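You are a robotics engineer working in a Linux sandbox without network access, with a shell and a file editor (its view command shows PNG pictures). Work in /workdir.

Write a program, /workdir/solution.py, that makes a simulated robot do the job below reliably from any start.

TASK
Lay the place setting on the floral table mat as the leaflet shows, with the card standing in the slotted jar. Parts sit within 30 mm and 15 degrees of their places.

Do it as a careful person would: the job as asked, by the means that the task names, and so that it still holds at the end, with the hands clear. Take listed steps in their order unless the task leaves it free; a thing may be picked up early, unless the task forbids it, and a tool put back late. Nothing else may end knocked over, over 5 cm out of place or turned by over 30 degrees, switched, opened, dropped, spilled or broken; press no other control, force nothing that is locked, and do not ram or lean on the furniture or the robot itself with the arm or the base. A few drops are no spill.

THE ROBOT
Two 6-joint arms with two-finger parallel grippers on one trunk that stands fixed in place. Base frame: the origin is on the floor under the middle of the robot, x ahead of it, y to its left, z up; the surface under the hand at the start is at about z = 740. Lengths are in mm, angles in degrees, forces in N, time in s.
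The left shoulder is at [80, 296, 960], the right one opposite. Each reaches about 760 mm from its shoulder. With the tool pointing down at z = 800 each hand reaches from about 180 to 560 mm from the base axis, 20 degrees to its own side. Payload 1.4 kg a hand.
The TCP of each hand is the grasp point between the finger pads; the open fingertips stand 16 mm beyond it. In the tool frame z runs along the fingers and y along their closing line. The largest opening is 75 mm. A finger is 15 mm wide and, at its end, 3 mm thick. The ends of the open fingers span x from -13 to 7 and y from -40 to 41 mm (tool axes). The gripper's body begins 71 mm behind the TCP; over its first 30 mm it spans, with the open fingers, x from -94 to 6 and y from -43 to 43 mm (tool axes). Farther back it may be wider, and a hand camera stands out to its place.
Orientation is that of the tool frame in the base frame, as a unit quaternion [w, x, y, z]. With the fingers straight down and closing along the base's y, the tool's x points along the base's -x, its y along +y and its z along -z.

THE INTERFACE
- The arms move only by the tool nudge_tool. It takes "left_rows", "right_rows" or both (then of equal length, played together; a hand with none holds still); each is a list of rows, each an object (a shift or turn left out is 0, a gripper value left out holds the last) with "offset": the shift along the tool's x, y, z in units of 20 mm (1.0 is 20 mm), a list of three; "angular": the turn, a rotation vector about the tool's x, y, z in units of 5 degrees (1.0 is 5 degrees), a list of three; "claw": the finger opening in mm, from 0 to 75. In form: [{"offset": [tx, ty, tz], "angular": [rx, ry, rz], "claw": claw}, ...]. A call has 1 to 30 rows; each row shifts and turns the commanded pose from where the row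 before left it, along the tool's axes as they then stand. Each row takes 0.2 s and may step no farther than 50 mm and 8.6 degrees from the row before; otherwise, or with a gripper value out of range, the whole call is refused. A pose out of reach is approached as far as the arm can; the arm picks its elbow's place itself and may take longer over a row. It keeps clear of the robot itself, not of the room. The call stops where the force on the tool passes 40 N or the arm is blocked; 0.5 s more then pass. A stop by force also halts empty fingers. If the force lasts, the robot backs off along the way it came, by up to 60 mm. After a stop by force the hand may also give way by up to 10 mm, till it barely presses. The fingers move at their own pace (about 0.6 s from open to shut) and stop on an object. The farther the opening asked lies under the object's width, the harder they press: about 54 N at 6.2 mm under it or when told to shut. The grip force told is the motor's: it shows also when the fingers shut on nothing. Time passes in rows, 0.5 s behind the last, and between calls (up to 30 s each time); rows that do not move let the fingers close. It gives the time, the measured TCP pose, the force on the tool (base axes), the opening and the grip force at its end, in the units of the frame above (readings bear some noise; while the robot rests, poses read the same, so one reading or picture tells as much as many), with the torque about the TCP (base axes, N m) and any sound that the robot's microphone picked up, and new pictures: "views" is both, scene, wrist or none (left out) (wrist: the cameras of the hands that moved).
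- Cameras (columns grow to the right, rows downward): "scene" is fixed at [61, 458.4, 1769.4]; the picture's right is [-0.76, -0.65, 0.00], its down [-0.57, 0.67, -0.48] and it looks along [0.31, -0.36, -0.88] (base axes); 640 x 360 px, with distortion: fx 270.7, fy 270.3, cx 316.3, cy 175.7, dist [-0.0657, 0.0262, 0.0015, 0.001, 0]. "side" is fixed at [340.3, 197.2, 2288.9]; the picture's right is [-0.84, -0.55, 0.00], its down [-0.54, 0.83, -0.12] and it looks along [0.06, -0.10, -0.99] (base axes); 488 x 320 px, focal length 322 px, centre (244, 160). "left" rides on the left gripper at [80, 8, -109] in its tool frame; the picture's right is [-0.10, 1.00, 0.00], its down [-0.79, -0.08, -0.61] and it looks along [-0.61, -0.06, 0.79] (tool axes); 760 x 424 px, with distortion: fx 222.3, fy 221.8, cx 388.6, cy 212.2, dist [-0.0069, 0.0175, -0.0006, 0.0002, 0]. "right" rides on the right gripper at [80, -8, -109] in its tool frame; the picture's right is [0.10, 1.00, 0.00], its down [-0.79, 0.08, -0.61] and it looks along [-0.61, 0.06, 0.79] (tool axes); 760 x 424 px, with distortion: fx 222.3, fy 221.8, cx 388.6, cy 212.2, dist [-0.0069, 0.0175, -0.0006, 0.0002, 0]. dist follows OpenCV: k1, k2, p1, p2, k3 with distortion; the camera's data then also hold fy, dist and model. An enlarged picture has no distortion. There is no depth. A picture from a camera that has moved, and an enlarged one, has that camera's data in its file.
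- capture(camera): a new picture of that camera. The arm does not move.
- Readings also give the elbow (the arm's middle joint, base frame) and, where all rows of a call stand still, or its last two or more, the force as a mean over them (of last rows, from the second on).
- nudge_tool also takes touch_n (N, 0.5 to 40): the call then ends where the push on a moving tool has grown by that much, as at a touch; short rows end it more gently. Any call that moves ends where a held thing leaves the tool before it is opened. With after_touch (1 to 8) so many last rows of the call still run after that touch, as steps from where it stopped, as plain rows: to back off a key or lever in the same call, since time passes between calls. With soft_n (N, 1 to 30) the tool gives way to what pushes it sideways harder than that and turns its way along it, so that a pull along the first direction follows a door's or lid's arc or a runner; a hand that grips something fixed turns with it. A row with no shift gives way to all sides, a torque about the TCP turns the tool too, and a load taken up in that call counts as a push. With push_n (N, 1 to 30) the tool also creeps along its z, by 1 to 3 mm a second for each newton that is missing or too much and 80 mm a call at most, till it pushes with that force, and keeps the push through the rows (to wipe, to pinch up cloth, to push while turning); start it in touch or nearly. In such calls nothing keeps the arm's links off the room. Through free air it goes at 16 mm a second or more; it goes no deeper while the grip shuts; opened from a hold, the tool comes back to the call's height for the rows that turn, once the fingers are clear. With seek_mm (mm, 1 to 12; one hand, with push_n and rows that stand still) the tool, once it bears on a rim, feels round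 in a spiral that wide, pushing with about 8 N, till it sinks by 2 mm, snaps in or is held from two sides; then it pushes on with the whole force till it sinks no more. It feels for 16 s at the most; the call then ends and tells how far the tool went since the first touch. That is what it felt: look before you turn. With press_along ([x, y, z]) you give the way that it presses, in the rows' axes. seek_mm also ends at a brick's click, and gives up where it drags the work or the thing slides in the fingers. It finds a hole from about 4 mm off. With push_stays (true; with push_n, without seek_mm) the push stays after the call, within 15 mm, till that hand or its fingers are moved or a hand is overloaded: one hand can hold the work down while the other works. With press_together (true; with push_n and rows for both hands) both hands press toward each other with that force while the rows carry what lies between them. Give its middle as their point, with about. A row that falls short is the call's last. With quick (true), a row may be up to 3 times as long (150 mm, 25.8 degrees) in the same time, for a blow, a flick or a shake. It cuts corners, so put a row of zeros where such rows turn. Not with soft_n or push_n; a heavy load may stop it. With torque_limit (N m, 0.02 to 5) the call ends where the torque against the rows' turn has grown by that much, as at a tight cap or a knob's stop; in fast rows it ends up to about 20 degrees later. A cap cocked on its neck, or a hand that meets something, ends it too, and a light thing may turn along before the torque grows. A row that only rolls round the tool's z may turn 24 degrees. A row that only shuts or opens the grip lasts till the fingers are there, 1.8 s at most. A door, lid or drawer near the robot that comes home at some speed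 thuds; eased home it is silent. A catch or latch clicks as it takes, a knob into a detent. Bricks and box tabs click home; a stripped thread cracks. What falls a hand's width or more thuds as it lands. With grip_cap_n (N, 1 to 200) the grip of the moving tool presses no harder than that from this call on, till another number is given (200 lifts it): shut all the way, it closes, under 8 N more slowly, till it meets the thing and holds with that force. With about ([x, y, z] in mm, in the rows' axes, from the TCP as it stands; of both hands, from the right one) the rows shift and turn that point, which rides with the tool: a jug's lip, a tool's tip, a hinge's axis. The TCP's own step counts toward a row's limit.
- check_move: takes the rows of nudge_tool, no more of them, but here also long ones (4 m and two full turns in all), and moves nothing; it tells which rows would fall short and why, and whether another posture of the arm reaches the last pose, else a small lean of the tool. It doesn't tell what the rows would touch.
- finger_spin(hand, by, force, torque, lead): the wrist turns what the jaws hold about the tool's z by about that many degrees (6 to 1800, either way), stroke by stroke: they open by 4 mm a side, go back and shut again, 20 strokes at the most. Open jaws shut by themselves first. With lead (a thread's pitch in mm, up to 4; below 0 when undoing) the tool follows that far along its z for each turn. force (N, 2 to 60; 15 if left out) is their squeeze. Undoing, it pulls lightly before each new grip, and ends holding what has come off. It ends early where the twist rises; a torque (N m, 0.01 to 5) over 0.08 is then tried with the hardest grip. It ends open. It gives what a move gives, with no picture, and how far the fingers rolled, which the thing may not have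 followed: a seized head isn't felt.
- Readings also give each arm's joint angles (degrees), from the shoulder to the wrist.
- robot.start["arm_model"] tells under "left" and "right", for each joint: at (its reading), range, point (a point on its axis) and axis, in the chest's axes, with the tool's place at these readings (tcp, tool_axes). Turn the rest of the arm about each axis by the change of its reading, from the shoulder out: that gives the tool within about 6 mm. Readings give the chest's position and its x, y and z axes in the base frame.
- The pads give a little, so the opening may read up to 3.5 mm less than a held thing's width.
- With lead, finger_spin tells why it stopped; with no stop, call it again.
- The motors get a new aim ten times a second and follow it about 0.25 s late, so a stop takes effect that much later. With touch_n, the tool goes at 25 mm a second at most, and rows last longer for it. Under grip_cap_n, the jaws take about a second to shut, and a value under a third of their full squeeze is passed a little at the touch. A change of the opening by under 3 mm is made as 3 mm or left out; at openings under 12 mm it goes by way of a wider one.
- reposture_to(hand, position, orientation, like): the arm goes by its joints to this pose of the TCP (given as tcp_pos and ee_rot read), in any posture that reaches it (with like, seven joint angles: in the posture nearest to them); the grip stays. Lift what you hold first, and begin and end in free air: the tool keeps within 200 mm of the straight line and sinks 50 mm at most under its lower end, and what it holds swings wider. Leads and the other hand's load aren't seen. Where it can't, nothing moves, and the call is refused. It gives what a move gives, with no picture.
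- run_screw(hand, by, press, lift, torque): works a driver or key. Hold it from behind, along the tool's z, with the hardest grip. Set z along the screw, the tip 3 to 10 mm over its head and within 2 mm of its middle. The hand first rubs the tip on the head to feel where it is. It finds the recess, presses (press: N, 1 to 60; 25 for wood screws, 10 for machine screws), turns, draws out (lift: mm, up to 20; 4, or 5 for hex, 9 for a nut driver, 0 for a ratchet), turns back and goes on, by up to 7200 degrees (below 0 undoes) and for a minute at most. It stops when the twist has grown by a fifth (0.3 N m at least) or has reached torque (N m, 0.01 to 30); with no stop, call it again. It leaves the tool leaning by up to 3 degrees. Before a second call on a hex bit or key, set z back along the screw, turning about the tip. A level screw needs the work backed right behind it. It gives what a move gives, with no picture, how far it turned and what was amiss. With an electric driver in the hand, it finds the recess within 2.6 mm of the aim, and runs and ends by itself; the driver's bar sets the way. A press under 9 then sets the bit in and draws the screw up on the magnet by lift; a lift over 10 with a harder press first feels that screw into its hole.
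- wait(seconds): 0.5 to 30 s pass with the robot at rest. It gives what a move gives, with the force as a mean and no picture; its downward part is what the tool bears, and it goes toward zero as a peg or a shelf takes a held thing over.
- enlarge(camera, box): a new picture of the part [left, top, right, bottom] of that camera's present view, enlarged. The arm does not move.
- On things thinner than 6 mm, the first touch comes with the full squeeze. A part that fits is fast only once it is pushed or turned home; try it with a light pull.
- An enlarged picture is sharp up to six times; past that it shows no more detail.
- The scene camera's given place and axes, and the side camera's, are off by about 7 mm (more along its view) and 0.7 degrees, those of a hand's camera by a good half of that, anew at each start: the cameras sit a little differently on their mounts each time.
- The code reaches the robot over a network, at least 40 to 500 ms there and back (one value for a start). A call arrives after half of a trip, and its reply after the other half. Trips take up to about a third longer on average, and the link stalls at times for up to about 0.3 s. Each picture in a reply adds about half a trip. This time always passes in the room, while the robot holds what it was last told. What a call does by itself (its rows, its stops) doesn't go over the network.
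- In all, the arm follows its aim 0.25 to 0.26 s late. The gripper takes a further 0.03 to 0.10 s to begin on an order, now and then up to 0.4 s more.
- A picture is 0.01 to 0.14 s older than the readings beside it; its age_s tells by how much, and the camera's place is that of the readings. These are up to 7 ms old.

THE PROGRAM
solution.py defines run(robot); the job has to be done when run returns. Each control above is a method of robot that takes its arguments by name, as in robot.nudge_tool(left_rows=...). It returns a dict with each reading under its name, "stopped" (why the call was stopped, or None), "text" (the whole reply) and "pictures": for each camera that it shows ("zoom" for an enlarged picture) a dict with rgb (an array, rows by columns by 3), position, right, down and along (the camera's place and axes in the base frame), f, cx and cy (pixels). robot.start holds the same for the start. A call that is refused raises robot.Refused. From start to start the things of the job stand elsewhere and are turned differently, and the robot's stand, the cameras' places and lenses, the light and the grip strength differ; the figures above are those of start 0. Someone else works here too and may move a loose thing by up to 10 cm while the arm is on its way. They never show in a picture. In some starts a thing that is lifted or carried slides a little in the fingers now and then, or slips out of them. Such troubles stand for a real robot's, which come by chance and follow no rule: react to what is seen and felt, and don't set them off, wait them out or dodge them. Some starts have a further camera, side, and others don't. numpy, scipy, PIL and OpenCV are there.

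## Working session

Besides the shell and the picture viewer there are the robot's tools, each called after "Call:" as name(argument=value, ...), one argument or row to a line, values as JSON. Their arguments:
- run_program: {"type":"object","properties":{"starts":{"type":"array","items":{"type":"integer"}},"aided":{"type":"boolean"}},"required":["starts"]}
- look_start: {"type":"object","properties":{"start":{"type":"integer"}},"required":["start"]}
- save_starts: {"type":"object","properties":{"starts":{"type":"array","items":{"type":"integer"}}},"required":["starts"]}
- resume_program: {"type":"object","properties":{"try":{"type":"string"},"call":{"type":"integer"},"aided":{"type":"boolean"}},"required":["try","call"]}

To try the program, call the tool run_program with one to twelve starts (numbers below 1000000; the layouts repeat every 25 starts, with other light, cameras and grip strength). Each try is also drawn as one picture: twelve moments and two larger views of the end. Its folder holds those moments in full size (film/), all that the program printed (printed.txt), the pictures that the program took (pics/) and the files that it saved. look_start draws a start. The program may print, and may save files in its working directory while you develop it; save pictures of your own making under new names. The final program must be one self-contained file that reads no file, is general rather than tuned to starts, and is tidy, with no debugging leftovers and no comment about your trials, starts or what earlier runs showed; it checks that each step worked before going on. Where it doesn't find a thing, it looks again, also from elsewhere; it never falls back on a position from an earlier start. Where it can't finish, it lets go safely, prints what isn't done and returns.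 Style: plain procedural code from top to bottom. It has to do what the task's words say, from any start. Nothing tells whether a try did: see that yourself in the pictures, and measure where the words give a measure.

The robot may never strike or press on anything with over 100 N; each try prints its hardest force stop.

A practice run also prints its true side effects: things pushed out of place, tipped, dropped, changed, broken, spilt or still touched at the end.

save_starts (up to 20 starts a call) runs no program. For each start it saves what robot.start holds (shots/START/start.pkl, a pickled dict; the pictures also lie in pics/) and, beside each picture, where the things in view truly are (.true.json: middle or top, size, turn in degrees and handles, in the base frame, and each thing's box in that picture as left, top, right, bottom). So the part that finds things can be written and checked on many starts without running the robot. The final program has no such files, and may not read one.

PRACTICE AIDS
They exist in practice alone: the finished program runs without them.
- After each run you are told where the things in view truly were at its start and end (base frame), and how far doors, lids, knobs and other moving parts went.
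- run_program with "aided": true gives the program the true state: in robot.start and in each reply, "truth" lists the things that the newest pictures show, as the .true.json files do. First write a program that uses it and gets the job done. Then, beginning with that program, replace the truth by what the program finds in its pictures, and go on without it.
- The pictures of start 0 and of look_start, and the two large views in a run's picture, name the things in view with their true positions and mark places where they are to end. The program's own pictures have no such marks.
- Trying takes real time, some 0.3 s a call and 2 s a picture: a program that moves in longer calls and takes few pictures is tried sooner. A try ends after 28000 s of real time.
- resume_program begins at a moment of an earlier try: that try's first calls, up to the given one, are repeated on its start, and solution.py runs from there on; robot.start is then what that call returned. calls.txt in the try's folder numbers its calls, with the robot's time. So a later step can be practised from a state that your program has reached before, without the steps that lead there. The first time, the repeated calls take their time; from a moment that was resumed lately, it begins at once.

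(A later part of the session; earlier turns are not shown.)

```bash
cd /workdir; cat src/50_see.py src/55_find.py
```

```text
# ---------------------------------------------------------------- finding things in pictures

KINDS = ("yellow", "gold", "blue", "green", "pale", "edge", "dark")
# The headings, and the heights above the table, at which a thing is searched for.
TURNS = {"mat": range(-15, 16, 3), "leaflet": range(-15, 16, 3), "rest": range(-90, 90, 6), "jar": range(-90, 90, 15),
         "card": range(-90, 90, 8), "fork": range(0, 360, 5), "spoon": range(0, 360, 5)}
HEIGHTS = {"big plate": (30, 3), "small plate": (30, 5), "fork": (2, 16), "spoon": (2, 16), "card": (7,)}


def ramp(value, low, high):
    return np.clip((value - low) / (high - low), 0, 1)


def tints(rgb):
    """Red against green and green against blue."""
    return -np.diff(np.log(rgb + 8), axis=-1)


def learn_wood(views):
    """The tint of the bare table in these views, against which all colours are judged."""
    points = apply(S.things["table"], grid(np.arange(-200, 460, 15), np.arange(-600, 601, 15), [0]))
    seen = []
    for view in views:
        pixels = project(view, points)
        seen.append(tints(sample(view.rgb, pixels[None])[0, in_mask(view.free, pixels)]))
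    seen = np.vstack(seen)
    return np.median(seen[seen.sum(1) > np.percentile(seen.sum(1), 80) - 0.2], axis=0)


def kind_maps(view):
    """For each pixel, how much it is of each of the KINDS, from 0 to 1."""
    if not hasattr(view, "maps"):
        per_mm = view.lens["f"] / max(1.15 * (view.pose[2, 3] - TABLE - 15), 100)
        blur = max(0.6 * per_mm, 0.7)
        rgb = cv2.GaussianBlur(view.rgb, (0, 0), blur)
        red, warm = np.moveaxis(tints(rgb) - S.wood[view.hand], -1, 0)
        yellow = np.minimum(warm - 1.3 * red, 1.5 * warm)
        blue, green = ramp(-warm, 0.48, 0.6), ramp(np.minimum(-red - 0.1, warm - 1.3 * red - 0.1), 0.1, 0.22)
        level = np.log(rgb + 20)
        slope = np.sqrt(sum(cv2.Sobel(level, -1, *axis) ** 2 for axis in ((1, 0), (0, 1))).max(-1)) / 8 * blur
        size = 2 * int(4 * per_mm + 1) + 1
        valley = cv2.morphologyEx(level[..., 0], cv2.MORPH_BLACKHAT, np.ones((size, size)))
        pale = ramp(-red - warm, 0.15, 0.4) * (1 - blue) * (1 - green)
        view.maps = np.stack([ramp(yellow, 0.06, 0.16), ramp(yellow, 0.26, 0.4), blue, green, pale,
                              slope ** 2 / (slope ** 2 + 0.035 ** 2), ramp(valley, 0.15, 0.7)], -1).astype(np.float32)
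    return view.maps


def rings(*radii_and_heights):
    return np.vstack([ring(radius, height, 24) @ turn(2, 7 * radius)[:3, :3] for radius, height in radii_and_heights])


def pattern(*zones):
    """Points of a thing with the kind of pixel that is expected there (weight over 0) or not expected (under 0)."""
    points = np.vstack([points for _, _, points in zones])
    kinds = np.concatenate([[KINDS.index(kind)] * len(points) for kind, _, points in zones])
    weights = np.concatenate([[weight / len(points)] * len(points) for _, weight, points in zones])
    return SimpleNamespace(points=points, kinds=kinds, weights=weights / weights[weights > 0].sum())


def cutlery_pattern(head_x, head_half_width):
    x, y = np.random.default_rng(0).uniform((-104, -27), (104, 27), (1500, 2)).T
    half = np.interp(x, (-101, -100, 9, 12, *head_x), (-9, 6.5, 6.5, 2.5, *head_half_width))
    points, beyond, head = np.c_[x, y, np.full(len(x), 6.5)], np.abs(y) - half, x > 30
    return pattern(("yellow", 1, points[(beyond < 0) & ~head]), ("yellow", -1, points[(beyond > 0) & (beyond < 7) & ~head]),
                   ("yellow", 0.6, points[(beyond < 0) & (beyond > -6) & head]), ("gold", 0.2, points[(beyond < 0) & head]),
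                   ("yellow", -0.8, points[(beyond > 0) & (beyond < 7) & head]))


def card_frame(margin):
    """Points round the card's outline, in its plane."""
    return np.vstack([grid([0], (-40 - margin, 40 + margin), np.arange(15, 55, 4)), grid([0], np.arange(-38, 39, 4), [55 + margin])])


PATTERNS = {
    "mat": pattern(("pale", 1, np.vstack([mat_border(MAT_HALF - inset)[0][::2] for inset in (3, 16)])),
                   ("pale", -1, np.vstack([mat_border(MAT_HALF + outset)[0][::2] for outset in (3, 10)]))),
    "leaflet": pattern(
        ("pale", 1, grid([0], np.arange(-200, 201, 20), (4, 10, 30)) @ turn(1, -LEAFLET_LEAN)[:3, :3]),
        ("pale", 1, grid([0], (-206, -198, 198, 206), np.arange(10, 200, 20)) @ turn(1, -LEAFLET_LEAN)[:3, :3]),
        ("pale", -1, grid((-4, -10, -18), np.arange(-200, 201, 20), [0])),
        ("pale", -1, grid([0], (-222, -214, 214, 222), np.arange(0, 100, 10)) @ turn(1, -LEAFLET_LEAN)[:3, :3])),
    "big plate": pattern(("blue", 1, rings((108, 11), (110, 12), (113, 13), (126, 17), (128, 18), (129, 18.5))),
                         ("blue", -1, rings((95, 6), (103, 9), (105, 10), (132, 20), (134, 20), (140, 20)))),
    "small plate": pattern(("pale", 1, rings((90, 14), (98, 18), (102, 19), (103, 20))),
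                           ("pale", -1, rings((106, 20), (108, 20), (112, 20))),
                           ("edge", 1, rings((80, 10), (90, 14), (96, 17), (101, 19), (103, 20), (104, 20))),
                           ("edge", -0.7, rings((108, 20), (110, 20), (114, 20)))),
    "bowl": pattern(("pale", 1, rings((30, 67), (55, 67), (62, 67), (64, 67))), ("pale", -0.7, rings((68, 67), (70, 67), (75, 67))),
                    ("edge", 1, rings((65.5, 67), (66, 67), (66.5, 67))), ("edge", -1.3, rings((45, 67), (56, 67), (60, 67), (62, 67)))),
    "glass": pattern(("green", 1, rings((15, 100), (26, 100), (29, 100), (10, 60), (20, 20))),
                     ("green", -1, rings((32, 100), (34, 100), (39, 100))),
                     ("edge", 0.5, rings((30, 100), (31, 100))), ("edge", -0.5, rings((24, 100), (36, 100)))),
    "rest": pattern(("blue", 1, grid(np.arange(-47, 48, 15.6), (-82, -70, 70, 82), [18])),
                    ("blue", 1, grid((-47, -38, 0, 38, 47), np.arange(-60, 61, 20), [8])),
                    ("blue", -1, grid(np.arange(-45, 46, 15), (-96, -89, 89, 96), [12])),
                    ("blue", -1, grid((-61, -54, 54, 61), np.arange(-75, 76, 25), [8]))),
    "jar": pattern(("pale", 1, rings((8, 43), (14, 43), (19, 33))), ("pale", -0.6, rings((28, 28), (33, 28))),
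                   ("edge", 1, rings((15.3, 43), (18, 38), (21, 31))), ("edge", -0.7, rings((31, 28), (35, 28))),
                   ("edge", -0.7, grid((-10, -8, -6, 6, 8, 10), (-6, -3, 0, 3, 6), [43])),
                   ("dark", 1, grid((-0.6, 0, 0.6), np.arange(-14, 15, 2), [41]))),
    "card": pattern(("pale", 1, np.vstack([card_frame(-1.5), card_frame(-4), card_frame(-9), card_frame(-18)])),
                    ("pale", -0.7, np.vstack([card_frame(1.5), card_frame(4), card_frame(9)])),
                    ("pale", -0.6, grid((-18, -10, 10, 18), np.arange(-48, 49, 12), [13])),
                    ("edge", 0.6, np.vstack([card_frame(0), card_frame(-5)])),
                    ("edge", -0.6, np.vstack([card_frame(6), card_frame(10)]))),
    "slotted card": pattern(("dark", 1, card_frame(-4)), ("edge", 0.6, card_frame(-4)),
                            ("edge", 0.6, grid([0], np.arange(-20, 21, 4), (34, 37, 40))),
                            ("edge", -1.2, grid([0], np.arange(-30, 31, 5), (19, 22, 25))),
                            ("edge", -0.6, grid([0], (-30, -27, 27, 30), np.arange(28, 44, 4)))),
    "spoon": cutlery_pattern((32, 35, 41, 51, 64, 77, 87, 93, 96, 97), (2.5, 8.5, 14, 18.3, 20, 18.3, 14, 8.5, 0, -9)),
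    "fork": cutlery_pattern((29, 38, 50, 73, 96, 97), (2.5, 8, 13, 11.5, 10, -9)),
}


def trust(view, points, names):
    """How much a view tells about each point: nothing if it is hidden, more if it is large and seen from above."""
    rays = view.pose[:3, 3] - points
    distance = norm(rays, axis=-1)
    seen = in_mask(view.free, project(view, points))
    seen[seen] = ~hidden(view.pose[:3, 3], points[seen], names)
    return seen * np.minimum(view.lens["f"] / distance, 2) * np.clip(rays[..., 2] / distance, 0, 0.85) ** 3


def kinds_at(view, points, kinds):
    maps = kind_maps(view)
    u, v = np.moveaxis(np.rint(project(view, points)).astype(int), -1, 0)
    return maps[np.clip(v, 0, len(maps) - 1), np.clip(u, 0, maps.shape[1] - 1), kinds]


def screens(name):
    """The things that may hide a thing."""
    return all_but(name, "rest", "walls", "unseen", *CUTLERY, *SUPPORTS, *STANDS.get(name, ()))


def fit(name, pose, views, reach, rounds=12, in_depth=False):
    """The pose near the given one at which a thing's pattern fits the views best, its score and the share seen."""
    slotted = name == "card" and pose[2, 3] > TABLE + 20
    shape, in_depth = PATTERNS["slotted card" if slotted else name], in_depth or slotted
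    shares = np.array([trust(view, apply(pose, shape.points), screens(name)) for view in views])
    shares /= np.maximum(shares.sum(0), 0.1)
    used = [(view, share * shape.weights) for view, share in zip(views, shares) if share.mean() > 0.03]
    seen = (np.abs(shape.weights) @ sum(shares)) / np.abs(shape.weights).sum()
    spread = reach * np.array([1, 1, 1.7 * in_depth, (name in TURNS) * 60 / bounds(name)[1][:2].max(), 1.3 * in_depth])
    middle, scatter = np.zeros(5), np.eye(5)
    random = np.random.default_rng(0)
    for _ in range(rounds):
        tried = np.vstack([middle, random.multivariate_normal(middle, scatter, 120)])
        x, y, z, yaw, pitch = (tried * spread).T
        poses = shift(x, y, z) @ pose @ turn(2, yaw) @ turn(1, pitch)
        scores = sum((kinds_at(view, apply(poses, shape.points), shape.kinds) @ weights for view, weights in used), np.zeros(121))
        best = tried[np.argsort(0.004 * (tried ** 2).sum(1) - scores)[:20]]
        middle, scatter = best.mean(0), 0.35 * scatter + 0.65 * np.cov(best.T)
    return SimpleNamespace(pose=poses[0], score=scores[0] / max(seen, 0.6), seen=seen)


def guesses(name, views, centre, reach, heights):
    """The most promising poses of a thing on the table within reach of a centre."""
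    step = 4.0
    shape = PATTERNS[name]
    low, high = (apply(S.things["table"], [bounds("table")[side]])[0, :2] for side in (0, 1))
    xs, ys = (np.arange(max(c - reach, a + 20), min(c + reach, b - 20), step) for c, a, b in zip(centre, low, high))
    pad = int(norm(shape.points[:, :2], axis=1).max() / step) + 2
    wide = [axis[0] + step * np.arange(-pad, len(axis) + pad) for axis in (xs, ys)]
    coarse = grid(wide[0][::4], wide[1][::4], [TABLE + heights[0] + shape.points[:, 2].mean()])
    shares = [trust(view, coarse, screens(name)).reshape(len(wide[0][::4]), -1) for view in views]
    total = np.maximum(sum(shares), 0.1)
    used = [(view, np.kron(share / total, np.ones((4, 4)))[:len(wide[0]), :len(wide[1])])
            for view, share in zip(views, shares) if share.any()]
    blind = 0.5 * (1 - sum((share for _, share in used), np.zeros((len(wide[0]), len(wide[1]))))).astype(np.float32)
    layers, found = {}, []
    kept = np.random.default_rng(0).choice(len(shape.points), 150, p=np.abs(shape.weights) / np.abs(shape.weights).sum())
    for height in heights:
        for yaw in TURNS.get(name, [0]):
            score = np.zeros((len(xs), len(ys)), np.float32)
            for (x, y, z), kind, weight in zip(apply(turn(2, yaw), shape.points[kept]), shape.kinds[kept], shape.weights[kept]):
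                z = TABLE + 6 * round((height + z) / 6)
                if z not in layers:
                    points = grid(*wide, [z]).reshape(len(wide[0]), -1, 3)
                    layers[z] = np.zeros((len(KINDS),) + points.shape[:2], np.float32)
                    for view, share in used:
                        layers[z][:, share > 0] += kinds_at(view, points[share > 0], slice(None)).T * share[share > 0]
                i, j = pad + round(x / step), pad + round(y / step)
                window = np.s_[i:i + len(xs), j:j + len(ys)]
                score += layers[z][kind][window] if weight > 0 else -layers[z][kind][window] - blind[window]
            for i, j in np.argwhere((score == cv2.dilate(score, np.ones((11, 11)))) & (score > max(0.7 * score.max(), 0))):
                found.append((score[i, j], xs[i], ys[j], TABLE + height, yaw))
    best = []
    for _, x, y, z, yaw in sorted(found, reverse=True):
        if len(best) < 5 and all(np.hypot(x - a, y - b) > 25 or abs(wrap(yaw - c)) > 25 for a, b, _, c in best):
            best.append((x, y, z, yaw))
    return [standing(*spot) for spot in best]


def put_on_support(name, pose):
    """The pose with the height of what the thing stands on there."""
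    height = ground(pose[:3, 3]) if name != "mat" else MAT_TOP
    for stand, rise in STANDS.get(name, {}).items():
        if stand in S.things and apart(pose, S.things[stand]) < bounds(stand)[1][0]:
            height = max(height, S.things[stand][2, 3] + rise)
    return standing(*pose[:2, 3], height, yaw_of(pose))


def lowered(pose):
    """A piece of cutlery as low as its measured pose allows, so that the fingers rather reach too deep than too short."""
    end, head = apply(pose, [(-95, 0, 0), (65, 0, 0)])
    for point in (end, head):
        point[2] = max(point[2] - 4, ground(point)) if point[2] > ground(point) + 7 else ground(point)
    pitch = np.degrees(np.arcsin(np.clip((end[2] - head[2]) / 160, -0.6, 0.6)))
    return standing(*pose[:2, 3], end[2] + (head[2] - end[2]) * 95 / 160, yaw_of(pose)) @ turn(1, pitch)


def search(name, views, centre, reach):
    """The fits of a thing within reach of a centre, the best first."""
    poses = guesses(name, views, centre, reach, HEIGHTS.get(name, (4,)))
    poses = [pose if name in CUTLERY or name == "card" or pose[2, 3] > TABLE + 20 else put_on_support(name, pose) for pose in poses]
    if name in S.things and norm(S.things[name][:2, 3] - centre) < reach:
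        poses.append(S.things[name])
    fits = sorted((fit(name, pose, views, 4, 6, name in CUTLERY) for pose in poses), key=lambda found: -found.score)
    distinct = [found for i, found in enumerate(fits) if all(apart(found.pose, other.pose) > 20 for other in fits[:i])]
    return [fit(name, found.pose, views, 2, 10, name in CUTLERY) for found in distinct[:2] if found.score > 0.15]


# ---------------------------------------------------------------- keeping track of things

LIKELY, SURE = 0.3, 0.42


def hand_for(pose):
    """The hand that looks at a place."""
    return S.working if S.working and abs(pose[1, 3]) < 130 else HANDS[int(pose[1, 3] < 0)]


def believe(name, pose):
    """Note where a thing is, and with it the stand that it must be on."""
    S.things[name] = lowered(pose) if name in CUTLERY else pose
    if name in PLATES and pose[2, 3] > TABLE + 20:
        S.things[name.replace("plate", "riser")] = shift(0, 0, -30) @ pose
    if name == "card" and pose[2, 3] < TABLE + 20:
        S.things["block"] = shift(0, 0, -7) @ pose


def confirm(name):
    """Look closely at a thing where it is believed to be, and put the belief right. False if it is not there."""
    for _ in range(2):
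        believed, views, fits = S.things[name], [], []
        for _ in range(4):
            view = look_at(hand_for(believed), name, views)
            views += [view] if view else []
            fits = search(name, views, believed[:2, 3], 50) if len(views) >= 2 else []
            if len(views) >= 2 and (not fits or fits[0].seen > 0.7):
                break
        if not fits or fits[0].score < SURE:
            return False
        believe(name, fits[0].pose)
        if apart(believed, fits[0].pose) < 25:
            break
    return True


def pick_out(name, views, centre, reach, closely):
    """Search the views for a thing and note where it is. False if it is not in them."""
    before = S.things.pop(name, None)
    for found in search(name, views, centre, reach):
        believe(name, found.pose)
        if found.score > LIKELY and (not closely or confirm(name)):
            return True
    S.things.pop(name, None)
    if before is not None:
        S.things[name] = before
    return False


def find_anywhere(name, views, closely):
    """Search the whole table for a thing, with new views from elsewhere for as long as it does not show."""
    for _ in range(3):
        if views and pick_out(name, views, S.things["table"][:2, 3], 900, closely):
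            return
        views = [view for hand in HANDS for view in sweep(hand, table_points(hand), 4)]
    raise Unfinished(f"the {name} is not to be found")


def locate(name):
    """Make sure where a thing is now: where it was, near there, or anywhere."""
    if not confirm(name):
        believed = S.things[name]
        views = sweep(hand_for(believed), believed[:3, 3] + grid(*[np.arange(-180, 181, 60)] * 2, [0]), 3)
        if not pick_out(name, views, believed[:2, 3], 200, True):
            find_anywhere(name, [], True)


def glance(name, pose, reach, hands=HANDS):
    """Fit a thing near a pose in new pictures of those cameras that see it from where they are; None if none does."""
    points = apply(pose, PATTERNS[name].points[::5])
    views = [take_view(hand, outline(name, pose, 25)) for hand in hands
             if sight(hand, true_camera(hand, read_joints(hand))[None], points).mean() > 0.06]
    found = fit(name, pose, views, reach) if views else None
    return found if found and found.seen > 0.3 else None


def mat_views():
    """Wide views of the mat; if they show it moved, the belief is put right."""
    mat = S.things["mat"]
    points = apply(mat, grid(np.arange(-170, 171, 68), np.arange(-225, 226, 75), [0]))
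    views = sweep(S.working or "left", points, 3)
    for found in search("mat", views, mat[:2, 3], 130)[:1]:
        if found.score > SURE and norm(apply(found.pose @ inv(mat), points) - points, axis=1).max() > 9:
            S.things["mat"] = found.pose
    return views


def check_mat():
    found = glance("mat", S.things["mat"], 4, [S.working or "left"])
    if found and (found.score < SURE or apart(found.pose, S.things["mat"]) > 8):
        mat_views()


def survey():
    """Find everything on the table."""
    views = []
    for hand in HANDS[::-1]:
        views += sweep(hand, table_points(hand), 5)
        S.wood[hand] = learn_wood([view for view in views if view.hand == hand])
    for name in ("leaflet", *PLATES, "bowl", "glass", "rest", "jar", "card"):
        find_anywhere(name, views, False)
    del S.things["unseen"]
    for name in CUTLERY:
        find_anywhere(name, views, True)
```

```bash
cd /workdir; cat src/60_plan.py src/70_handle.py src/85_start.py src/90_task.py
```

```text
# ---------------------------------------------------------------- choosing grasps and moves

# For each part: its width where it is held, the opening to come and go with, and the openings that tell it is held.
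WIDTHS = {"big plate": 4, "small plate": 4, "bowl": 4, "fork": 13, "spoon": 13, "glass": 62, "jar": 46, "card": 1}
OPENINGS = {"big plate": 24, "small plate": 24, "bowl": 26, "fork": 30, "spoon": 30, "glass": 75, "jar": 70, "card": 26}
HELD_WIDTHS = {"big plate": (1.5, 10), "small plate": (1.5, 10), "bowl": (1.5, 11), "fork": (7, 17), "spoon": (7, 17),
               "glass": (52, 67), "jar": (36, 52), "card": (-1, 4)}
PLATE_TIP = {"big plate": 2.5, "small plate": 4.0}
LIFT, PRESS = 25.0, 8.0


def grasps(name):
    """Tool poses in a part's frame as the fingers come to it and as they then hold it, and a cost for each."""
    around, sides, zero = np.arange(0, 360, 10), (0, 180), [0]
    # Columns: azimuth, grip point (x, y, z), lean, tilt about the closing line, flip, twist and lean forced on the part.
    if name in PLATES:
        inner, edge = np.array(PROFILES[name][0][-2:])
        radius, height = edge + 10 * (inner - edge) / norm(inner - edge)
        lean = -np.degrees(np.arctan2(*(edge - inner)))
        skews = zero if S.things[name][2, 3] > TABLE + 20 else (0, 5)
        rows = grid(around, zero, [radius], [height], [lean], np.arange(-40, 41, 10), sides, zero, skews)
    elif name == "bowl":
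        rows = grid(around, zero, [62], [58], [-17], np.arange(-45, 46, 15), sides, zero, zero)
    elif name in ("glass", "jar"):
        rows = grid(around, zero, zero, [78] if name == "glass" else (25, 32), zero, np.arange(-70, 71, 10), zero, zero, zero)
    elif name in CUTLERY:
        rows = grid(sides, (-82, -58, -34, -10), zero, [6.5], (-24, -18, -9, 0, 9, 18, 24), np.arange(-52.5, 53, 10.5), zero,
                    (-30, -15, 0, 15, 30), zero)
        rows[:, 1] *= np.cos(np.radians(rows[:, 0]))
    else:
        rows = grid((-90, 90), (-28, -14, 0, 14, 28), zero, [52], zero, np.arange(-60, 61, 15), zero, (-15, 0, 15),
                    np.arange(-40, 41, 10))
    azimuth, x, y, z, lean, tilt, flip, twist, skew = rows.T
    point = turn(2, azimuth) @ shift(x, y, z)
    fingers = turn(0, lean) @ turn(1, 180 + tilt) @ turn(2, flip)
    cost = np.abs(tilt) / (3 if name in PLATES else 8) + np.hypot(twist, skew) + 25 * (np.hypot(twist, skew) > 0)
    if name in CUTLERY:
        tips = np.vstack([finger_points(13, side)[[0, 1, 17, 18]] for side in (-1, 1)])
        lowest = apply(point @ fingers, tips)[..., 2].min(-1)
        fingers = fingers @ shift(0, 0, (0.5 - lowest) / fingers[:, 2, 2])
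        cost += lean ** 2 / 30 + np.abs(np.abs(x) - 10) / 8
    elif name == "jar":
        cost += z - 25
    elif name == "card":
        cost += np.abs(x) / 5
    return SimpleNamespace(come=point @ turn(2, twist) @ turn(0, skew) @ fingers, hold=point @ fingers, cost=cost)


def backed(name, tools):
    """Tool poses from which the fingers come to a part: straight back, or up the slope of a plate's rim."""
    if name not in PLATES:
        return tools @ shift(0, 0, -45)
    x, z = tools[..., 2, 0], tools[..., 2, 2]
    return tools @ shift(37 * x / np.hypot(x, z), 0, 37 * z / np.hypot(x, z))


def opening_for(name, pose):
    """The opening with which to come to a part at this pose or leave it; small where a plate's rim is low."""
    return 13 if name in PLATES and pose[2, 3] < TABLE + 20 else OPENINGS[name]


def overhang(name):
    """How far a part has to be drawn out from under the robot's platform before it can be lifted."""
    points = apply(S.things[name], surface_points(name))
    under = np.abs(points[:, 1]) < bounds("trunk")[1][1] + 15
    return np.max(PLATFORM_FRONT + 12 - points[under, 0], initial=0)


def stance_cost(hand, name, tools, draw_out=0):
    """How awkward it is to take or leave a part with the tool at these poses; infinite where it cannot be done."""
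    cost = np.full(tools.shape[:-2], np.inf)
    error = S.error[hand]
    near = joint_margin(solve_joints(inv(foot(hand, error)) @ tools) - error[:6]) > 0
    tools = tools[near]
    joints = joints_for(hand, np.stack([tools, backed(name, tools), shift(draw_out, 0, LIFT) @ tools], 1))
    margin = joint_margin(joints).min(-1)
    room = np.full(len(joints), -1.0)
    width, opening = WIDTHS[name], OPENINGS[name]
    beneath = [other for other in (*SUPPORTS, *STANDS.get(name, ())) if other in S.things]
    for batch in np.array_split(np.flatnonzero(margin > 0), 1 + len(joints) // 1000):
        batch = batch[clearance(hand, joints[batch, 0], width, beneath) > -2.5]
        room[batch] = clearance(hand, joints[batch], opening, all_but(name, *beneath)).min(-1)
    cost[near] = np.where(room > 1, np.maximum(14 - margin, 0) + 1.5 * np.maximum(16 - room, 0), np.inf)
    return cost


def set_down_tools(name, places, holds):
    """Tool poses for setting a part down. A plate is tipped on its far edge to keep the hand off what is below."""
    tools = places[:, None] @ holds
    if name in PLATES:
        foot_radius = PROFILES[name][0][1][0]
        azimuth = np.degrees(np.arctan2(holds[:, 1, 3], holds[:, 0, 3]))
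        edge = turn(2, azimuth) @ shift(-foot_radius, 0, 0)
        tools = places[:, None] @ (edge @ turn(1, -PLATE_TIP[name]) @ inv(edge) @ holds)
    return tools


def place_of(name):
    return S.things["mat"] @ shift(*PLACES[name])


def final_poses(name):
    """The poses in which to lay a part, and a cost for each."""
    place = place_of(name)
    if name == "card":
        jar = S.things["jar"]
        return (jar @ standing(0, 0, STANDS["card"]["jar"], 180 * (abs(yaw_of(jar)) > 90)))[None], np.zeros(1)
    if name == "small plate":
        place = shift(*np.clip((S.things["big plate"] - place)[:2, 3], -10, 10), 0) @ place
    yaws = np.array((-4, 0, 4) if name in CUTLERY else (0, 180) if name == "jar" else range(0, 360, 10))
    offsets = np.vstack([np.zeros(3), ring(5 if name == "small plate" else 12, 0, 4)])
    poses = place @ shift(*offsets.T)[:, None] @ turn(2, yaws)
    cost = norm(offsets, axis=1)[:, None] + np.abs(yaws) * (name in CUTLERY)
    return poses.reshape(-1, 4, 4), cost.ravel()


def in_the_way(name, pose, names, gap):
    """Which of the named things lie within the gap of the part's outline at this pose, seen from above."""
    outline = cv2.convexHull(apply(pose, surface_points(name))[:, :2].astype(np.float32))
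    return [other for other in names
            if max(cv2.pointPolygonTest(outline, tuple(point), True)
                   for point in apply(S.things[other], surface_points(other))[:, :2]) > -gap]


def spare_poses(name):
    """Free poses on the mat or the table where a part can wait, clear of the places that are still to be filled."""
    mat = S.things["mat"]
    spots = grid(np.arange(-170, 331, 50), np.arange(-450, 451, 50), np.arange(0, 360, 30))
    poses = mat @ standing(spots[:, 0], spots[:, 1], 0, spots[:, 2])
    points = apply(poses, surface_points(name))
    on_mat = (np.abs(apply(inv(mat), points)[..., :2]) - MAT_HALF).max(-1)
    poses[on_mat.min(-1) > 0, 2, 3] = TABLE
    free = (on_mat.max(-1) < -5) | (on_mat.min(-1) > 8)
    free &= (np.abs(apply(inv(S.things["table"]), points)[..., :2] - (130, 0)) < (320, 590)).all((-1, -2))
    free &= room_distance(points, all_but(name, *SUPPORTS)).min(-1) > 18
    free &= norm(points - apply(S.things[name], surface_points(name)), axis=-1).max(-1) > 45
    for other in list(PLACES)[:list(PLACES).index(name) + 1]:
        local = apply(inv(place_of(other)), points)
        free &= distance_to(other, local).min(-1) > (25 if other != name else -FAR)
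    return poses[free]


def can_carry(move):
    """Whether there is a way from the lifted part to over its goal; the way is noted in the move."""
    pose = S.things.pop(move.name)
    S.load = SimpleNamespace(hand=move.hand, name=move.name, pose=inv(move.hold))
    move.lifted = shift(move.draw_out, 0, 0) @ move.take @ inv(move.hold) @ shift(0, 0, LIFT) @ move.hold
    ends = joints_for(move.hand, np.array([move.lifted, shift(0, 0, LIFT) @ move.leave]))
    move.way = find_way(move.hand, *ends, WIDTHS[move.name])
    S.load, S.things[move.name] = None, pose
    return move.way is not None


def plan_move(name, goals, goal_cost, steps=3):
    """The first move of the cheapest chain of moves that takes a part to one of the goals, or None."""
    options = grasps(name)
    takes = S.things[name] @ options.come
    draw_out = overhang(name)
    take_cost = {hand: stance_cost(hand, name, takes, draw_out) + options.cost for hand in HANDS}
    straight = np.isclose(options.come, options.hold).all((-1, -2))
    best = None
    for step in range(steps):
        candidates = []
        for hand in HANDS:
            usable = np.flatnonzero(np.isfinite(take_cost[hand]))
            leaves = set_down_tools(name, goals, options.hold[usable])
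            cost = take_cost[hand][usable] + goal_cost[:, None] + stance_cost(hand, name, leaves)
            goal, grasp = np.nonzero(np.isfinite(cost))
            swing = joints_for(hand, leaves[goal, grasp]) - joints_for(hand, takes[usable[grasp]])
            for total, j, i in zip(cost[goal, grasp] + norm(swing, axis=1) / 25, goal, grasp):
                candidates.append(SimpleNamespace(name=name, hand=hand, cost=total, goal=goals[j], leave=leaves[j, i],
                                                  take=takes[usable[i]], come=options.come[usable[i]],
                                                  hold=options.hold[usable[i]], last=step == 0, draw_out=draw_out))
        candidates.sort(key=lambda move: move.cost)
        for move in candidates[:6] + candidates[6:150:6]:
            if (best is None or move.cost < best.cost) and can_carry(move):
                best = move
        if step == steps - 1 or (best is not None and best.cost < 35 * (step + 1)):
            break
        spares, holds = spare_poses(name), options.hold[straight]
        onward = np.full(len(spares), np.inf)
        for hand in HANDS:
            rest = (goal_cost[:, None] + stance_cost(hand, name, goals[:, None] @ holds)).min(0) + options.cost[straight]
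            usable = np.argsort(rest)[:min(60, np.isfinite(rest).sum())]
            there = stance_cost(hand, name, spares[:, None] @ holds[usable]) + rest[usable]
            onward = np.minimum(onward, there.min(1, initial=np.inf))
        kept = np.argsort(onward)[:min(250, np.isfinite(onward).sum())]
        goals, goal_cost = spares[kept], onward[kept] + 20
        if not len(kept):
            break
    return best


# ---------------------------------------------------------------- taking and setting down

def holding(move):
    low, high = HELD_WIDTHS[move.name]
    return low < opening_now(move.hand) < high


def come_to(move):
    """Bring the open hand to just before the part and correct its aim. False if the part is not where it was."""
    hand, name = move.hand, move.name
    if not travel(hand, joints_for(hand, backed(name, move.take)), opening_for(name, S.things[name])):
        return False
    settle(hand)
    found = glance(name, S.things[name], 4)
    if found is None:
        return True
    if found.score < LIKELY or apart(found.pose, S.things[name]) > 15:
        first_doubt = name not in S.doubted or apart(S.doubted[name], S.things[name]) > 10
        S.doubted[name] = S.things[name]
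        return not first_doubt
    if name not in PLATES:
        move.take = found.pose @ move.come
        glide(hand, backed(name, move.take), trim=S.trim[hand])
    return True


def take(move):
    """Close the fingers on the part. False, with the hand open and drawn back, if they do not hold it."""
    hand, name = move.hand, move.name
    reached = glide(hand, move.take, 8, trim=S.trim[hand]) and norm(aim_miss(hand)[:3]) < 12
    if reached and name in CUTLERY:
        beneath = apply(S.things[name], [move.hold[:3, 3] * (1, 0, 0)])[0]
        press = np.clip(PRESS - (beneath[2] - ground(beneath)), 0, PRESS)
        glide(hand, shift(0, 0, -press) @ move.take, 2, trim=S.trim[hand], opening=20)
    if reached:
        set_fingers(hand, 0)
    if not (reached and holding(move)):
        draw_back(hand, name, move.take)
        return False
    del S.things[name]
    S.load = SimpleNamespace(hand=hand, name=name, pose=inv(move.hold))
    return True


def draw_back(hand, name, tool):
    set_fingers(hand, opening_for(name, S.things[name]))
    glide(hand, backed(name, tool), 7, trim=S.trim[hand])


def let_go(hand):
    """Open the hand where it is and draw it back; the part is believed to be on what lies below."""
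    name = S.load.name
    S.things[name] = put_on_support(name, tool_now(hand) @ S.load.pose)
    S.load = None
    if MASS[name] > 0.1:
        stay(hand, 3, S.trim[hand])
    draw_back(hand, name, true_tool(hand, S.aim[hand]))


def carry(move):
    """Take up the held part's weight, lift it and bring it over its goal. False if that does not work."""
    hand = move.hand
    corners = [true_tool(hand, S.aim[hand]), move.lifted]
    if move.draw_out:
        corners[1:1] = shift([0, move.draw_out], 0, 3) @ move.take
    lift = np.concatenate([corners[:1]] * 3 + [between(a, b, 7) for a, b in zip(corners, corners[1:])])
    if follow(hand, np.vstack([joints_for(hand, lift), move.way])) and norm(aim_miss(hand)[:3]) < 20:
        return holding(move)
    for _ in range(3):
        if not holding(move):
            return False
        if travel(hand, move.way[-1]):
            return holding(move)
        follow(hand, paced(joint_line(S.aim[hand], raised(hand, S.aim[hand], 15))))
    return False


def set_down(move):
    """Lower the held part to its goal. False if something holds it up."""
    settle(move.hand, 3)
    glide(move.hand, move.leave, 4, trim=S.trim[move.hand])
    return (tool_now(move.hand) - move.leave)[2, 3] < 18


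def slot_card(move):
    """Find the jar's slot from beside it and lower the card in, trying to either side until it sinks."""
    hand = move.hand
    glide(hand, shift(0, 0, LIFT) @ move.leave @ shift(0, -25 * SIDE[hand], 0))
    found = glance("jar", S.things["jar"], 3, [hand])
    if found and found.score > LIKELY:
        S.things["jar"] = found.pose
    else:
        locate("jar")
        travel(hand, joints_for(hand, shift(0, 0, LIFT) @ final_poses("card")[0][0] @ move.hold))
    for sideways in (0, 2, -2, 4, -4, 1, -1, 6, -6):
        seated = final_poses("card")[0][0] @ shift(sideways, 0, 0) @ move.hold
        glide(hand, shift(0, 0, 20) @ seated, 6, trim=S.trim[hand])
        for _ in range(5):
            if abs(aim_miss(hand)[1]) < 0.8 and norm(aim_miss(hand)[:3]) < 3:
                break
            settle(hand, 0, 1)
        glide(hand, shift(0, 0, -3) @ seated, 2, trim=S.trim[hand])
        if (tool_now(hand) - seated)[2, 3] < 6:
            return True
        glide(hand, shift(0, 0, 20) @ seated, 6, trim=S.trim[hand])
    return False


def put_back(move):
    """Return the held part to where it was taken."""
    if travel(move.hand, joints_for(move.hand, move.lifted)):
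        glide(move.hand, shift(move.draw_out, 0, 3) @ move.take, 4)
        glide(move.hand, move.take, 4)


def carry_out(move):
    """Make one move. The hand ends empty, and the part is believed to be where the hand left or lost it."""
    if not come_to(move) or not take(move):
        return
    arrived = False
    try:
        arrived = carry(move) and (slot_card if move.name == "card" else set_down)(move)
    finally:
        if not arrived and holding(move):
            put_back(move)
        let_go(move.hand)


def wake(robot):
    S.robot, S.reading, S.working, S.load = robot, robot.start, None, None
    S.random, S.wood, S.doubted = np.random.default_rng(0), {}, {}
    S.error = {hand: ERROR_MEAN.copy() for hand in HANDS}
    S.aim = {hand: read_joints(hand) for hand in HANDS}
    S.command, S.trim, S.slack = dict(S.aim), dict.fromkeys(HANDS, 0.0), dict.fromkeys(HANDS, np.zeros(6))
    S.lens = {hand: robot.start["pictures"][hand] for hand in HANDS}
    S.mount = {hand: inv(foot(hand) @ chain(S.aim[hand])[-1]) @ given_pose(S.lens[hand]) for hand in HANDS}
    S.library = {hand: posture_library(hand) for hand in HANDS}
    S.things = {"trunk": np.eye(4), "mat": shift(390, 0, MAT_TOP), "unseen": shift(350, 0, TABLE),
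                "walls": shift(350, -115, TABLE)}
    for hand in HANDS:
        park(hand)


def calibrate_arms():
    views = [view for hand in HANDS for view in calibrate(hand)]
    for softness in (30, 6, 2):
        fit_arms(views, softness)
    S.things["table"] = S.things["walls"] = S.things["unseen"] = shift(0, 0, TABLE - MAT_TOP) @ S.things["mat"]
    return views


# ---------------------------------------------------------------- the job

def is_laid(name):
    pose, place = S.things[name], place_of(name)
    turned = wrap(yaw_of(pose) - yaw_of(place), 360 if name in CUTLERY else 180) if name in TURNS else 0
    return apart(pose, place) < 21 and abs(turned) < 9 and abs((pose - place)[2, 3]) < 8


def set_aside(name, poses):
    """Move a part that is in the way to one of these poses."""
    move = plan_move(name, poses, apart(poses, S.things[name]) / 30, 1) if len(poses) else None
    if move is None:
        raise Unfinished(f"the {name} is in the way and cannot be moved")
    carry_out(move)
    locate(name)


def lay(name):
    """Bring a part to its place, in as many moves as it takes."""
    steps = 3
    for _ in range(9):
        locate(name)
        if apart(S.things[name], place_of(name)) < 120:
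            check_mat()
        if is_laid(name):
            return
        for beneath in STANDS.get(name, ()):
            if beneath in PLACES and not is_laid(beneath):
                raise Unfinished(f"the {name} has to wait for the {beneath}")
        waiting = [other for other in PLACES if other != name and not is_laid(other)]
        blocking = in_the_way(name, place_of(name), waiting, 8) if name != "card" else []
        if blocking:
            locate(blocking[0])
            set_aside(blocking[0], spare_poses(blocking[0]))
            continue
        move = plan_move(name, *final_poses(name), steps)
        if move is None:
            raise Unfinished(f"the arms find no way to move the {name}")
        carry_out(move)
        steps = 3 if move.last else max(steps - 1, 2)
    raise Unfinished(f"the {name} does not come to lie in its place")


def out_of_place():
    """The parts that a new look does not show in their places. A card that stands in its place vouches for the jar."""
    views, missing = mat_views(), []
    for name in list(PLACES)[::-1]:
        if name == "jar" and "card" not in missing:
            continue
        found = fit(name, S.things[name], views, 4)
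        plain = name != "card" and found.score > SURE and apart(found.pose, S.things[name]) < 8
        if not (is_laid(name) and (plain or confirm(name) and is_laid(name))):
            missing.insert(0, name)
    return missing


def run(robot):
    missing = list(PLACES)
    wake(robot)
    try:
        calibrate_arms()
        survey()
        for _ in range(3):
            for name in missing:
                try:
                    lay(name)
                except Unfinished as reason:
                    print(reason)
            missing = out_of_place()
            if not missing:
                break
    except Unfinished as reason:
        print(reason)
    for hand in HANDS:
        park(hand)
    print("Not done: " + ", ".join(missing) if missing else "The place setting is laid.")
```

```bash
cd /workdir; cat tools/devhook.py tools/main_full.py tools/offline.py tools/data.py build.sh; sort -k2 -n /tmp/mem.log | tail -3; ps -eo pid,ppid,cmd | grep -v grep | tail -8
```

```text
# ================================================================ development harness
import pickle, time, traceback
np.set_printoptions(suppress=True, linewidth=200, precision=1)
_LOG = open("log.txt", "w")
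def log(*a): print(*a, file=_LOG, flush=True)
TRUE_NAMES = {"blue-rimmed plate": "big plate", "small lattice plate": "small plate", "blue floral bowl": "bowl", "bamboo fork": "fork",
    "bamboo spoon": "spoon", "green glass": "glass", "slotted jar": "jar", "green-edged card": "card", "floral table mat": "mat",
    "card block": "block", "cutlery rest": "rest", "place setting leaflet": "leaflet"}
TRUTH = {}
VIEWS = []
def note_truth(r):
    for t in r.get("truth", []) or []:
        n = TRUE_NAMES.get(t["name"]) or (("big riser" if t["size"][0] > 120 else "small riser") if t["name"] == "plate riser" else t["name"])
        TRUTH[n] = t
def truth_pose(n, t=None):
    t = t or TRUTH[n]; c = t["centre"]
    if n == "mat": return standing(c[0], c[1], MAT_TOP, t["yaw"] + 90)
    P = standing(c[0], c[1], c[2] - t["size"][2] / 2, t["yaw"] + 90)
    if n == "leaflet": P = P @ shift(-96.5, 0, 0)
    if n in ("fork", "spoon") and t["tilt"]:
        P = standing(c[0], c[1], c[2], t["yaw"] + 90) @ turn(1, -t["tilt"]) @ shift(0, 0, -6.5)
    return P
def gauge(): return S.things["mat"] @ inv(truth_pose("mat"))
def truth_here(n): return gauge() @ truth_pose(n)
class Spy:
    def __init__(s, robot): s.r = robot; s.start = robot.start; s.Refused = robot.Refused; s.n = 0; note_truth(robot.start)
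    def __getattr__(s, name):
        def call(**k):
            r = getattr(s.r, name)(**k); s.n += 1; note_truth(r)
            if name == "nudge_tool":
                h = "left" if "left_rows" in k else "right"
                extra = [l for l in r["text"].split("\n") if not l.startswith(("clock", "left_", "right_", "chest", "left joints", "right joints", "stops so far", "hardest press", "stopped in"))]
                old = S.reading; S.reading = r; q = read_joints(h); S.reading = old
                T = true_tool(h, q); miss = T[:3, 3] - true_tool(h, S.aim[h])[:3, 3]
                log(f"#{s.n} t{r['clock']:.0f} {h[0]} n{len(k[h + '_rows'])}", T[:3, 3], "miss", miss, "q", q.round(0), "F", r[h + "_force"], "op", r[h + "_opening"], r[h + "_grip_force"],
                    {a: b for a, b in k.items() if "rows" not in a} or "", r["stopped"] or "", extra or "")
            elif name != "check_move": log(f"#{s.n} {name}", k)
            return r
        return call
_take_view = take_view
def take_view(*a, **k):
    v = _take_view(*a, **k); v.call = S.robot.n
    light = SimpleNamespace(hand=v.hand, lens={k: x for k, x in v.lens.items() if k not in ("rgb", "truth")}, joints=v.joints, shape=v.free.shape, free=np.packbits(v.free))
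    VIEWS.append(dict(view=light, truth=dict(TRUTH), things=dict(S.things), call=S.robot.n, tag=getattr(S, "tag", None)))
    return v
def dump():
    out = []
    for d in VIEWS:
        v = d["view"]
        out.append(dict(d, view=dict(vars(v), pose=true_camera(v.hand, v.joints))))
    pickle.dump(dict(views=out, error=S.error, mount=S.mount, things=S.things, truth=TRUTH, wood=S.wood, gauge=getattr(S, 'gauge', None)), open("views.pkl", "wb"))

def start_key(robot):
    p = robot.start["pictures"]["left"]
    return f"{p['f']:.1f}_{p['cx']:.1f}_{p['cy']:.1f}_{robot.start['left_tcp_pos'][0]:.0f}_{robot.start['right_tcp_pos'][1]:.0f}"
def dev_start(robot, cached=True):
    spy = Spy(robot); wake(spy); key = start_key(robot)
    if cached and key in CACHE:
        c = CACHE[key]; S.error = {h: np.array(c[h]) for h in HANDS}; S.things["mat"] = np.array(c["mat"])
        S.things["table"] = S.things["walls"] = S.things["unseen"] = shift(0, 0, TABLE - MAT_TOP) @ S.things["mat"]
    else:
        t = time.process_time(); views = calibrate_arms()
        log("calibration", time.process_time() - t, [np.median(np.abs(line_misses(v.pose, S.things["mat"], *v.line))).round(2).item() for v in views])
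        for h in HANDS: log(h, S.error[h].round(2))
        import json; json.dump({key: dict(left=S.error["left"].tolist(), right=S.error["right"].tolist(), mat=S.things["mat"].tolist())}, open("calib.json", "w"))
    S.gauge = S.things["mat"] @ inv(truth_pose("mat")); log("gauge", to_vector(S.gauge))
    VIEWS.clear()
def gauge(): return S.gauge
def things_from_truth():
    S.things.pop("unseen", None)
    for n in TRUTH:
        if n != "mat": S.things[n] = truth_here(n)
    m = S.things["mat"]
    if "leaflet" not in S.things: S.things["leaflet"] = m @ shift(230, 0, -5)
    for p, r in (("big plate", "big riser"), ("small plate", "small riser")): S.things.setdefault(r, shift(0, 0, -30) @ S.things[p])
    S.things.setdefault("block", shift(0, 0, -7) @ S.things["card"])
def peek(name, cam="side", note=""):
    TRUTH.pop(name, None) if name != "mat" else None
    for c in (cam, "scene", S.working):
        try: S.robot.capture(camera=c)
        except Exception as e: continue
        if name in TRUTH: break
    t = TRUTH.get(name)
    log("   PEEK", note, name, t and (t["centre"], "yaw", t["yaw"], "tilt", t["tilt"], t["foot_top_z"]))
def describe(m):
    q = joints_for(m.hand, np.array([m.take, m.leave]))
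    mis = to_vector(inv(m.hold) @ m.come)[3:]
    return f"{m.name:11s} {m.hand[0]} c{m.cost:4.0f} {'last' if m.last else 'via ' + str(to_vector(m.goal)[[0,1,5]].round())} q{q[0].round().astype(int)}->{q[1].round().astype(int)} mis{norm(mis):.0f} at{m.hold[:3,3].round()}"
def guarded(main):
    def run(robot):
        try: main(robot)
        except Exception: log(traceback.format_exc()); print(traceback.format_exc()[-600:])
        dump()
    return run

def versus(name, pose):
    if name not in TRUTH or not hasattr(S, "gauge"): return to_vector(pose)[[0, 1, 2, 5]]
    T = truth_here(name); d = (pose - T)[:3, 3]
    return f"{to_vector(pose)[[0, 1, 2, 5]].round().astype(int)} err{d.round().astype(int)}" + (f" yaw{wrap(yaw_of(pose) - yaw_of(T), 360 if name in CUTLERY else 180):.0f}" if name in TURNS else "") + (f" tilt{TRUTH[name]['tilt']}" if TRUTH[name]["tilt"] else "")
def watch():
    g = globals()
    def wrap_(fname, after, tag=None):
        f = g[fname]
        def w(*a, **k):
            old = getattr(S, "tag", None)
            if tag: S.tag = tag(*a)
            t = time.process_time()
            try: r = f(*a, **k)
            finally: S.tag = old
            text = after(r, *a)
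            if text is not None: log(f"{fname} @{S.robot.n}", text, f"({time.process_time() - t:.0f}s)")
            return r
        g[fname] = w
    wrap_("sweep", lambda r, *a: None, lambda *a: "sweep")
    wrap_("look_at", lambda r, *a: None if r else "NO VIEW", lambda h, n, e: n)
    wrap_("search", lambda r, n, v, *a: f"{n} v{len(v)} " + (f"{r[0].score:.2f} seen{r[0].seen:.1f} {versus(n, r[0].pose)} next{[round(float(f.score), 2) for f in r[1:]]}" if r else "NONE"))
    wrap_("glance", lambda r, n, p, *a: f"{n} " + (f"{r.score:.2f} seen{r.seen:.1f} moved{(r.pose - p)[:2, 3].round()} {versus(n, r.pose)}" if r else "none"), lambda n, *a: "glance " + n)
    wrap_("plan_move", lambda r, n, *a: describe(r) + f" out{r.draw_out:.0f}" if r else n + " NONE")
    for f in ("come_to", "carry", "set_down"): wrap_(f, lambda r, *a: None if r else "FAILED")
    wrap_("take", lambda r, m: f"{m.name} {r} width {opening_now(m.hand)}")
    wrap_("slot_card", lambda r, m: r, lambda m: "slot")
    wrap_("out_of_place", lambda r: r)
    wrap_("lay", lambda r, n: f"{n} DONE off {to_vector(inv(place_of(n)) @ S.things[n])[[0, 1, 2, 5]].round()}")
_run, _wake, _calibrate_arms = run, wake, calibrate_arms
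@guarded
def run(robot):
    global wake, calibrate_arms
    dev_start(robot); watch()
    wake = calibrate_arms = lambda *a: None
    _run(robot)
    log("cpu", time.process_time())
"""Offline: load the sources and a layout's truth."""
import glob, json, pickle, sys, time, os
os.chdir('/workdir')
src = "".join(open(f).read() for f in sorted(glob.glob('src/*.py')))
open('view/lib.py','w').write(src)
exec(compile(src, 'view/lib.py', 'exec'))
hook = open('tools/devhook.py').read().replace('open("log.txt", "w")', 'sys.stdout')
exec(hook)
def layout_truth(s):
    TRUTH.clear()
    for f in glob.glob(f'shots/{s}/pics/*.true.json'):
        note_truth({"truth": json.load(open(f))['things']})
    for f in glob.glob(f'runs/*_start{s}/views.pkl'):
        for n, t in pickle.load(open(f, 'rb'))['truth'].items(): TRUTH.setdefault(n, t) if n in ('leaflet', 'rest') else None
    return dict(TRUTH)
def load_layout(s):
    layout_truth(s)
    S.error = {h: ERROR_MEAN.copy() for h in HANDS}
    S.aim = {h: parked(h) for h in HANDS}; S.load = None
    S.things = {n: truth_pose(n) for n in TRUTH}
    m = S.things["mat"]
    S.things["trunk"] = np.eye(4); S.things["table"] = S.things["walls"] = shift(0, 0, -5) @ m
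    if "leaflet" not in S.things: S.things["leaflet"] = m @ shift(230, 0, -5)
    for p, r in (("big plate", "big riser"), ("small plate", "small riser")): S.things[r] = shift(0, 0, -30) @ S.things[p]
    if "block" not in S.things: S.things["block"] = shift(0, 0, -7) @ S.things["card"]
def last_run():
    return sorted(glob.glob('runs/*'), key=os.path.getmtime)[-1]
def load_views(d):
    """Views of a try, with their pictures."""
    D = pickle.load(open(d + '/views.pkl', 'rb')); out = []
    files = {}
    for f in sorted(glob.glob(d + '/pics/*.json')):
        if 'true' in f: continue
        j = json.load(open(f)); files.setdefault((tuple(np.round(j['position'], 1)), round(j['f'], 1), round(j['cx'], 1), round(j['cy'], 1)), []).append(f[:-5] + '.png')
    for e in D['views']:
        v = SimpleNamespace(**e['view']); l = v.lens
        fs = files[(tuple(np.round(l['position'], 1)), round(l['f'], 1), round(l['cx'], 1), round(l['cy'], 1))]
        v.file = fs.pop(0) if len(fs) > 1 else fs[0]
        l['rgb'] = cv2.imread(v.file)[..., ::-1]; v.rgb = l['rgb'].astype(np.float32)
        v.free = np.unpackbits(v.free)[:v.shape[0] * v.shape[1]].reshape(v.shape); v.truth = e['truth']; v.things = e['things']; v.tag = e['tag']; v.call = e['call']
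        out.append(v)
    S.error, S.mount, S.things, S.load = D['error'], D['mount'], D['things'], None
    return out, D
def draw(im, v, p, c=(0, 255, 0), closed=True):
    p = np.array(p, float); q = np.roll(p, -1, 0)
    pts = np.vstack([np.linspace(a, b, 12) for a, b in list(zip(p, q))[:None if closed else -1]])
    cv2.polylines(im, [(project(v, pts) * 16).astype(np.int32)], False, c, 1, cv2.LINE_AA, 4)
def montage(ims, cols, size=None, out='view/a.png'):
    ims = [cv2.resize(i, size or ims[0].shape[1::-1], interpolation=cv2.INTER_AREA) for i in ims]
    while len(ims) % cols: ims.append(np.zeros_like(ims[0]))
    cv2.imwrite(out, np.vstack([np.hstack(ims[i:i + cols]) for i in range(0, len(ims), cols)]))
def bgr(v): return np.ascontiguousarray(v.lens['rgb'][..., ::-1])
exec(open('/workdir/tools/offline.py').read())
def survey_runs():
    return sorted(glob.glob('runs/01[67]_start*'), key=lambda d: int(d.split('start')[1]))
def open_run(d):
    V, D = load_views(d)
    TRUTH.clear(); TRUTH.update(D['truth'])
    S.gauge = D['things']['mat'] @ inv(truth_pose('mat'))
    return V, D
_open_run = open_run
def open_run(d):
    V, D = _open_run(d)
    S.wood = D.get('wood') or {h: learn_wood([v for v in V if v.hand == h and v.tag == 'sweep']) for h in HANDS}
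    return V, D
def kind_image(v):
    m = kind_maps(v); k = {n: m[..., i, None] for i, n in enumerate(KINDS)}
    a = k['yellow'] * [0, 140, 255] + k['gold'] * [0, 115, 0] + k['blue'] * [255, 60, 0] + k['green'] * [0, 220, 0] + k['pale'] * 170
    b = k['edge'] * [0, 200, 0] + k['dark'] * [0, 0, 255]
    return [np.clip(x * (0.4 + 0.6 * v.free[..., None]), 0, 255).astype(np.uint8) for x in (a, b)]
#!/bin/bash
# build.sh [dev main]: join the sources into solution.py, optionally with the development harness
cd /workdir
cat src/*.py > solution.py
if [ -n "$1" ]; then
python3 - >> solution.py <<'PY'
import glob, json, os
c = {}
for f in sorted(glob.glob('runs/*/calib.json'), key=os.path.getmtime): c.update(json.load(open(f)))
print("CACHE =", c)
PY
cat tools/devhook.py "$@" >> solution.py; fi
python3 -c "import ast;ast.parse(open('solution.py').read())"
15:12:23 2250 13 15 4 3 195 15 4 3 220 15 15 4 3 325 4 3 323 15 4 3 325 15 4 3 318 15 4 3 319 15 4 3 299
15:11:42 2413 13 15 4 3 318 15 4 3 289 15 15 4 3 291 4 3 323 15 4 3 325 15 4 3 318 15 4 3 319 15 4 3 298
15:12:03 2459 13 15 4 3 318 15 4 3 314 15 15 4 3 319 4 3 323 15 4 3 325 15 4 3 318 15 4 3 319 15 4 3 299
 5338     2 [kworker/0:1-events]
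 5416     2 [kworker/u8:5-ext4-rsv-conversion]
 5504     2 [kworker/1:0-cgroup_pidlist_destroy]
 5738  4561 sleep 20
 5788   446 bash /dev/fd/3
 5789  5788 bash /dev/fd/3
 5794  5789 ps -eo pid,ppid,cmd
 5796  5789 tail -8
```

```bash
cd /workdir; kill 4561; cat runs/020_start41/printed.txt; grep -v '^#' runs/020_start41/log.txt | cut -c1-220
```

```text
the small plate is not to be found
Not done: big plate, small plate, bowl, spoon, fork, glass, jar, card
calibration 24.314258224 [0.33, 0.44, 0.4, 0.67, 0.13, 0.64, 0.29, 0.64, 0.18, 0.33, 0.34, 0.18, 0.23, 0.14, 0.2, 0.2]
left [ -0.1   0.1   0.5  -6.7   0.6   0.8 -12.3  -0.8   2.    0.3  -1.1  -0.   -0.8   2.   -1.7   0.3  -0.1  -0.    0.1   0.    0.2   0.5]
right [-0.2  0.4  0.2  0.6  0.7  3.  12.3  0.8 -0.5 -0.  -1.4 -0.   2.  -2.7 -0.2 -0.1 -0.1  0.   0.   0.   0.1  0.8]
gauge [12.7  1.6  0.   0.   0.  -0.4]
search @64 leaflet v10 0.43 seen0.9 [ 216 -285  740    5] err[-399 -217    0] yaw-4 next[0.37] (3s)
search @64 big plate v10 0.67 seen1.0 [299 329 770   0] err[-2 -2  0] next[] (1s)
search @64 small plate v10 0.16 seen1.0 [311 106 745   0] err[ 12 503 -25] next[] (1s)
search @83 small plate v8 0.17 seen1.0 [ 710 -175  770    0] err[411 223   0] next[] (2s)
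search @103 small plate v8 0.19 seen0.9 [ 719 -196  770    0] err[421 201   0] next[] (2s)
cpu 49.018592557
```

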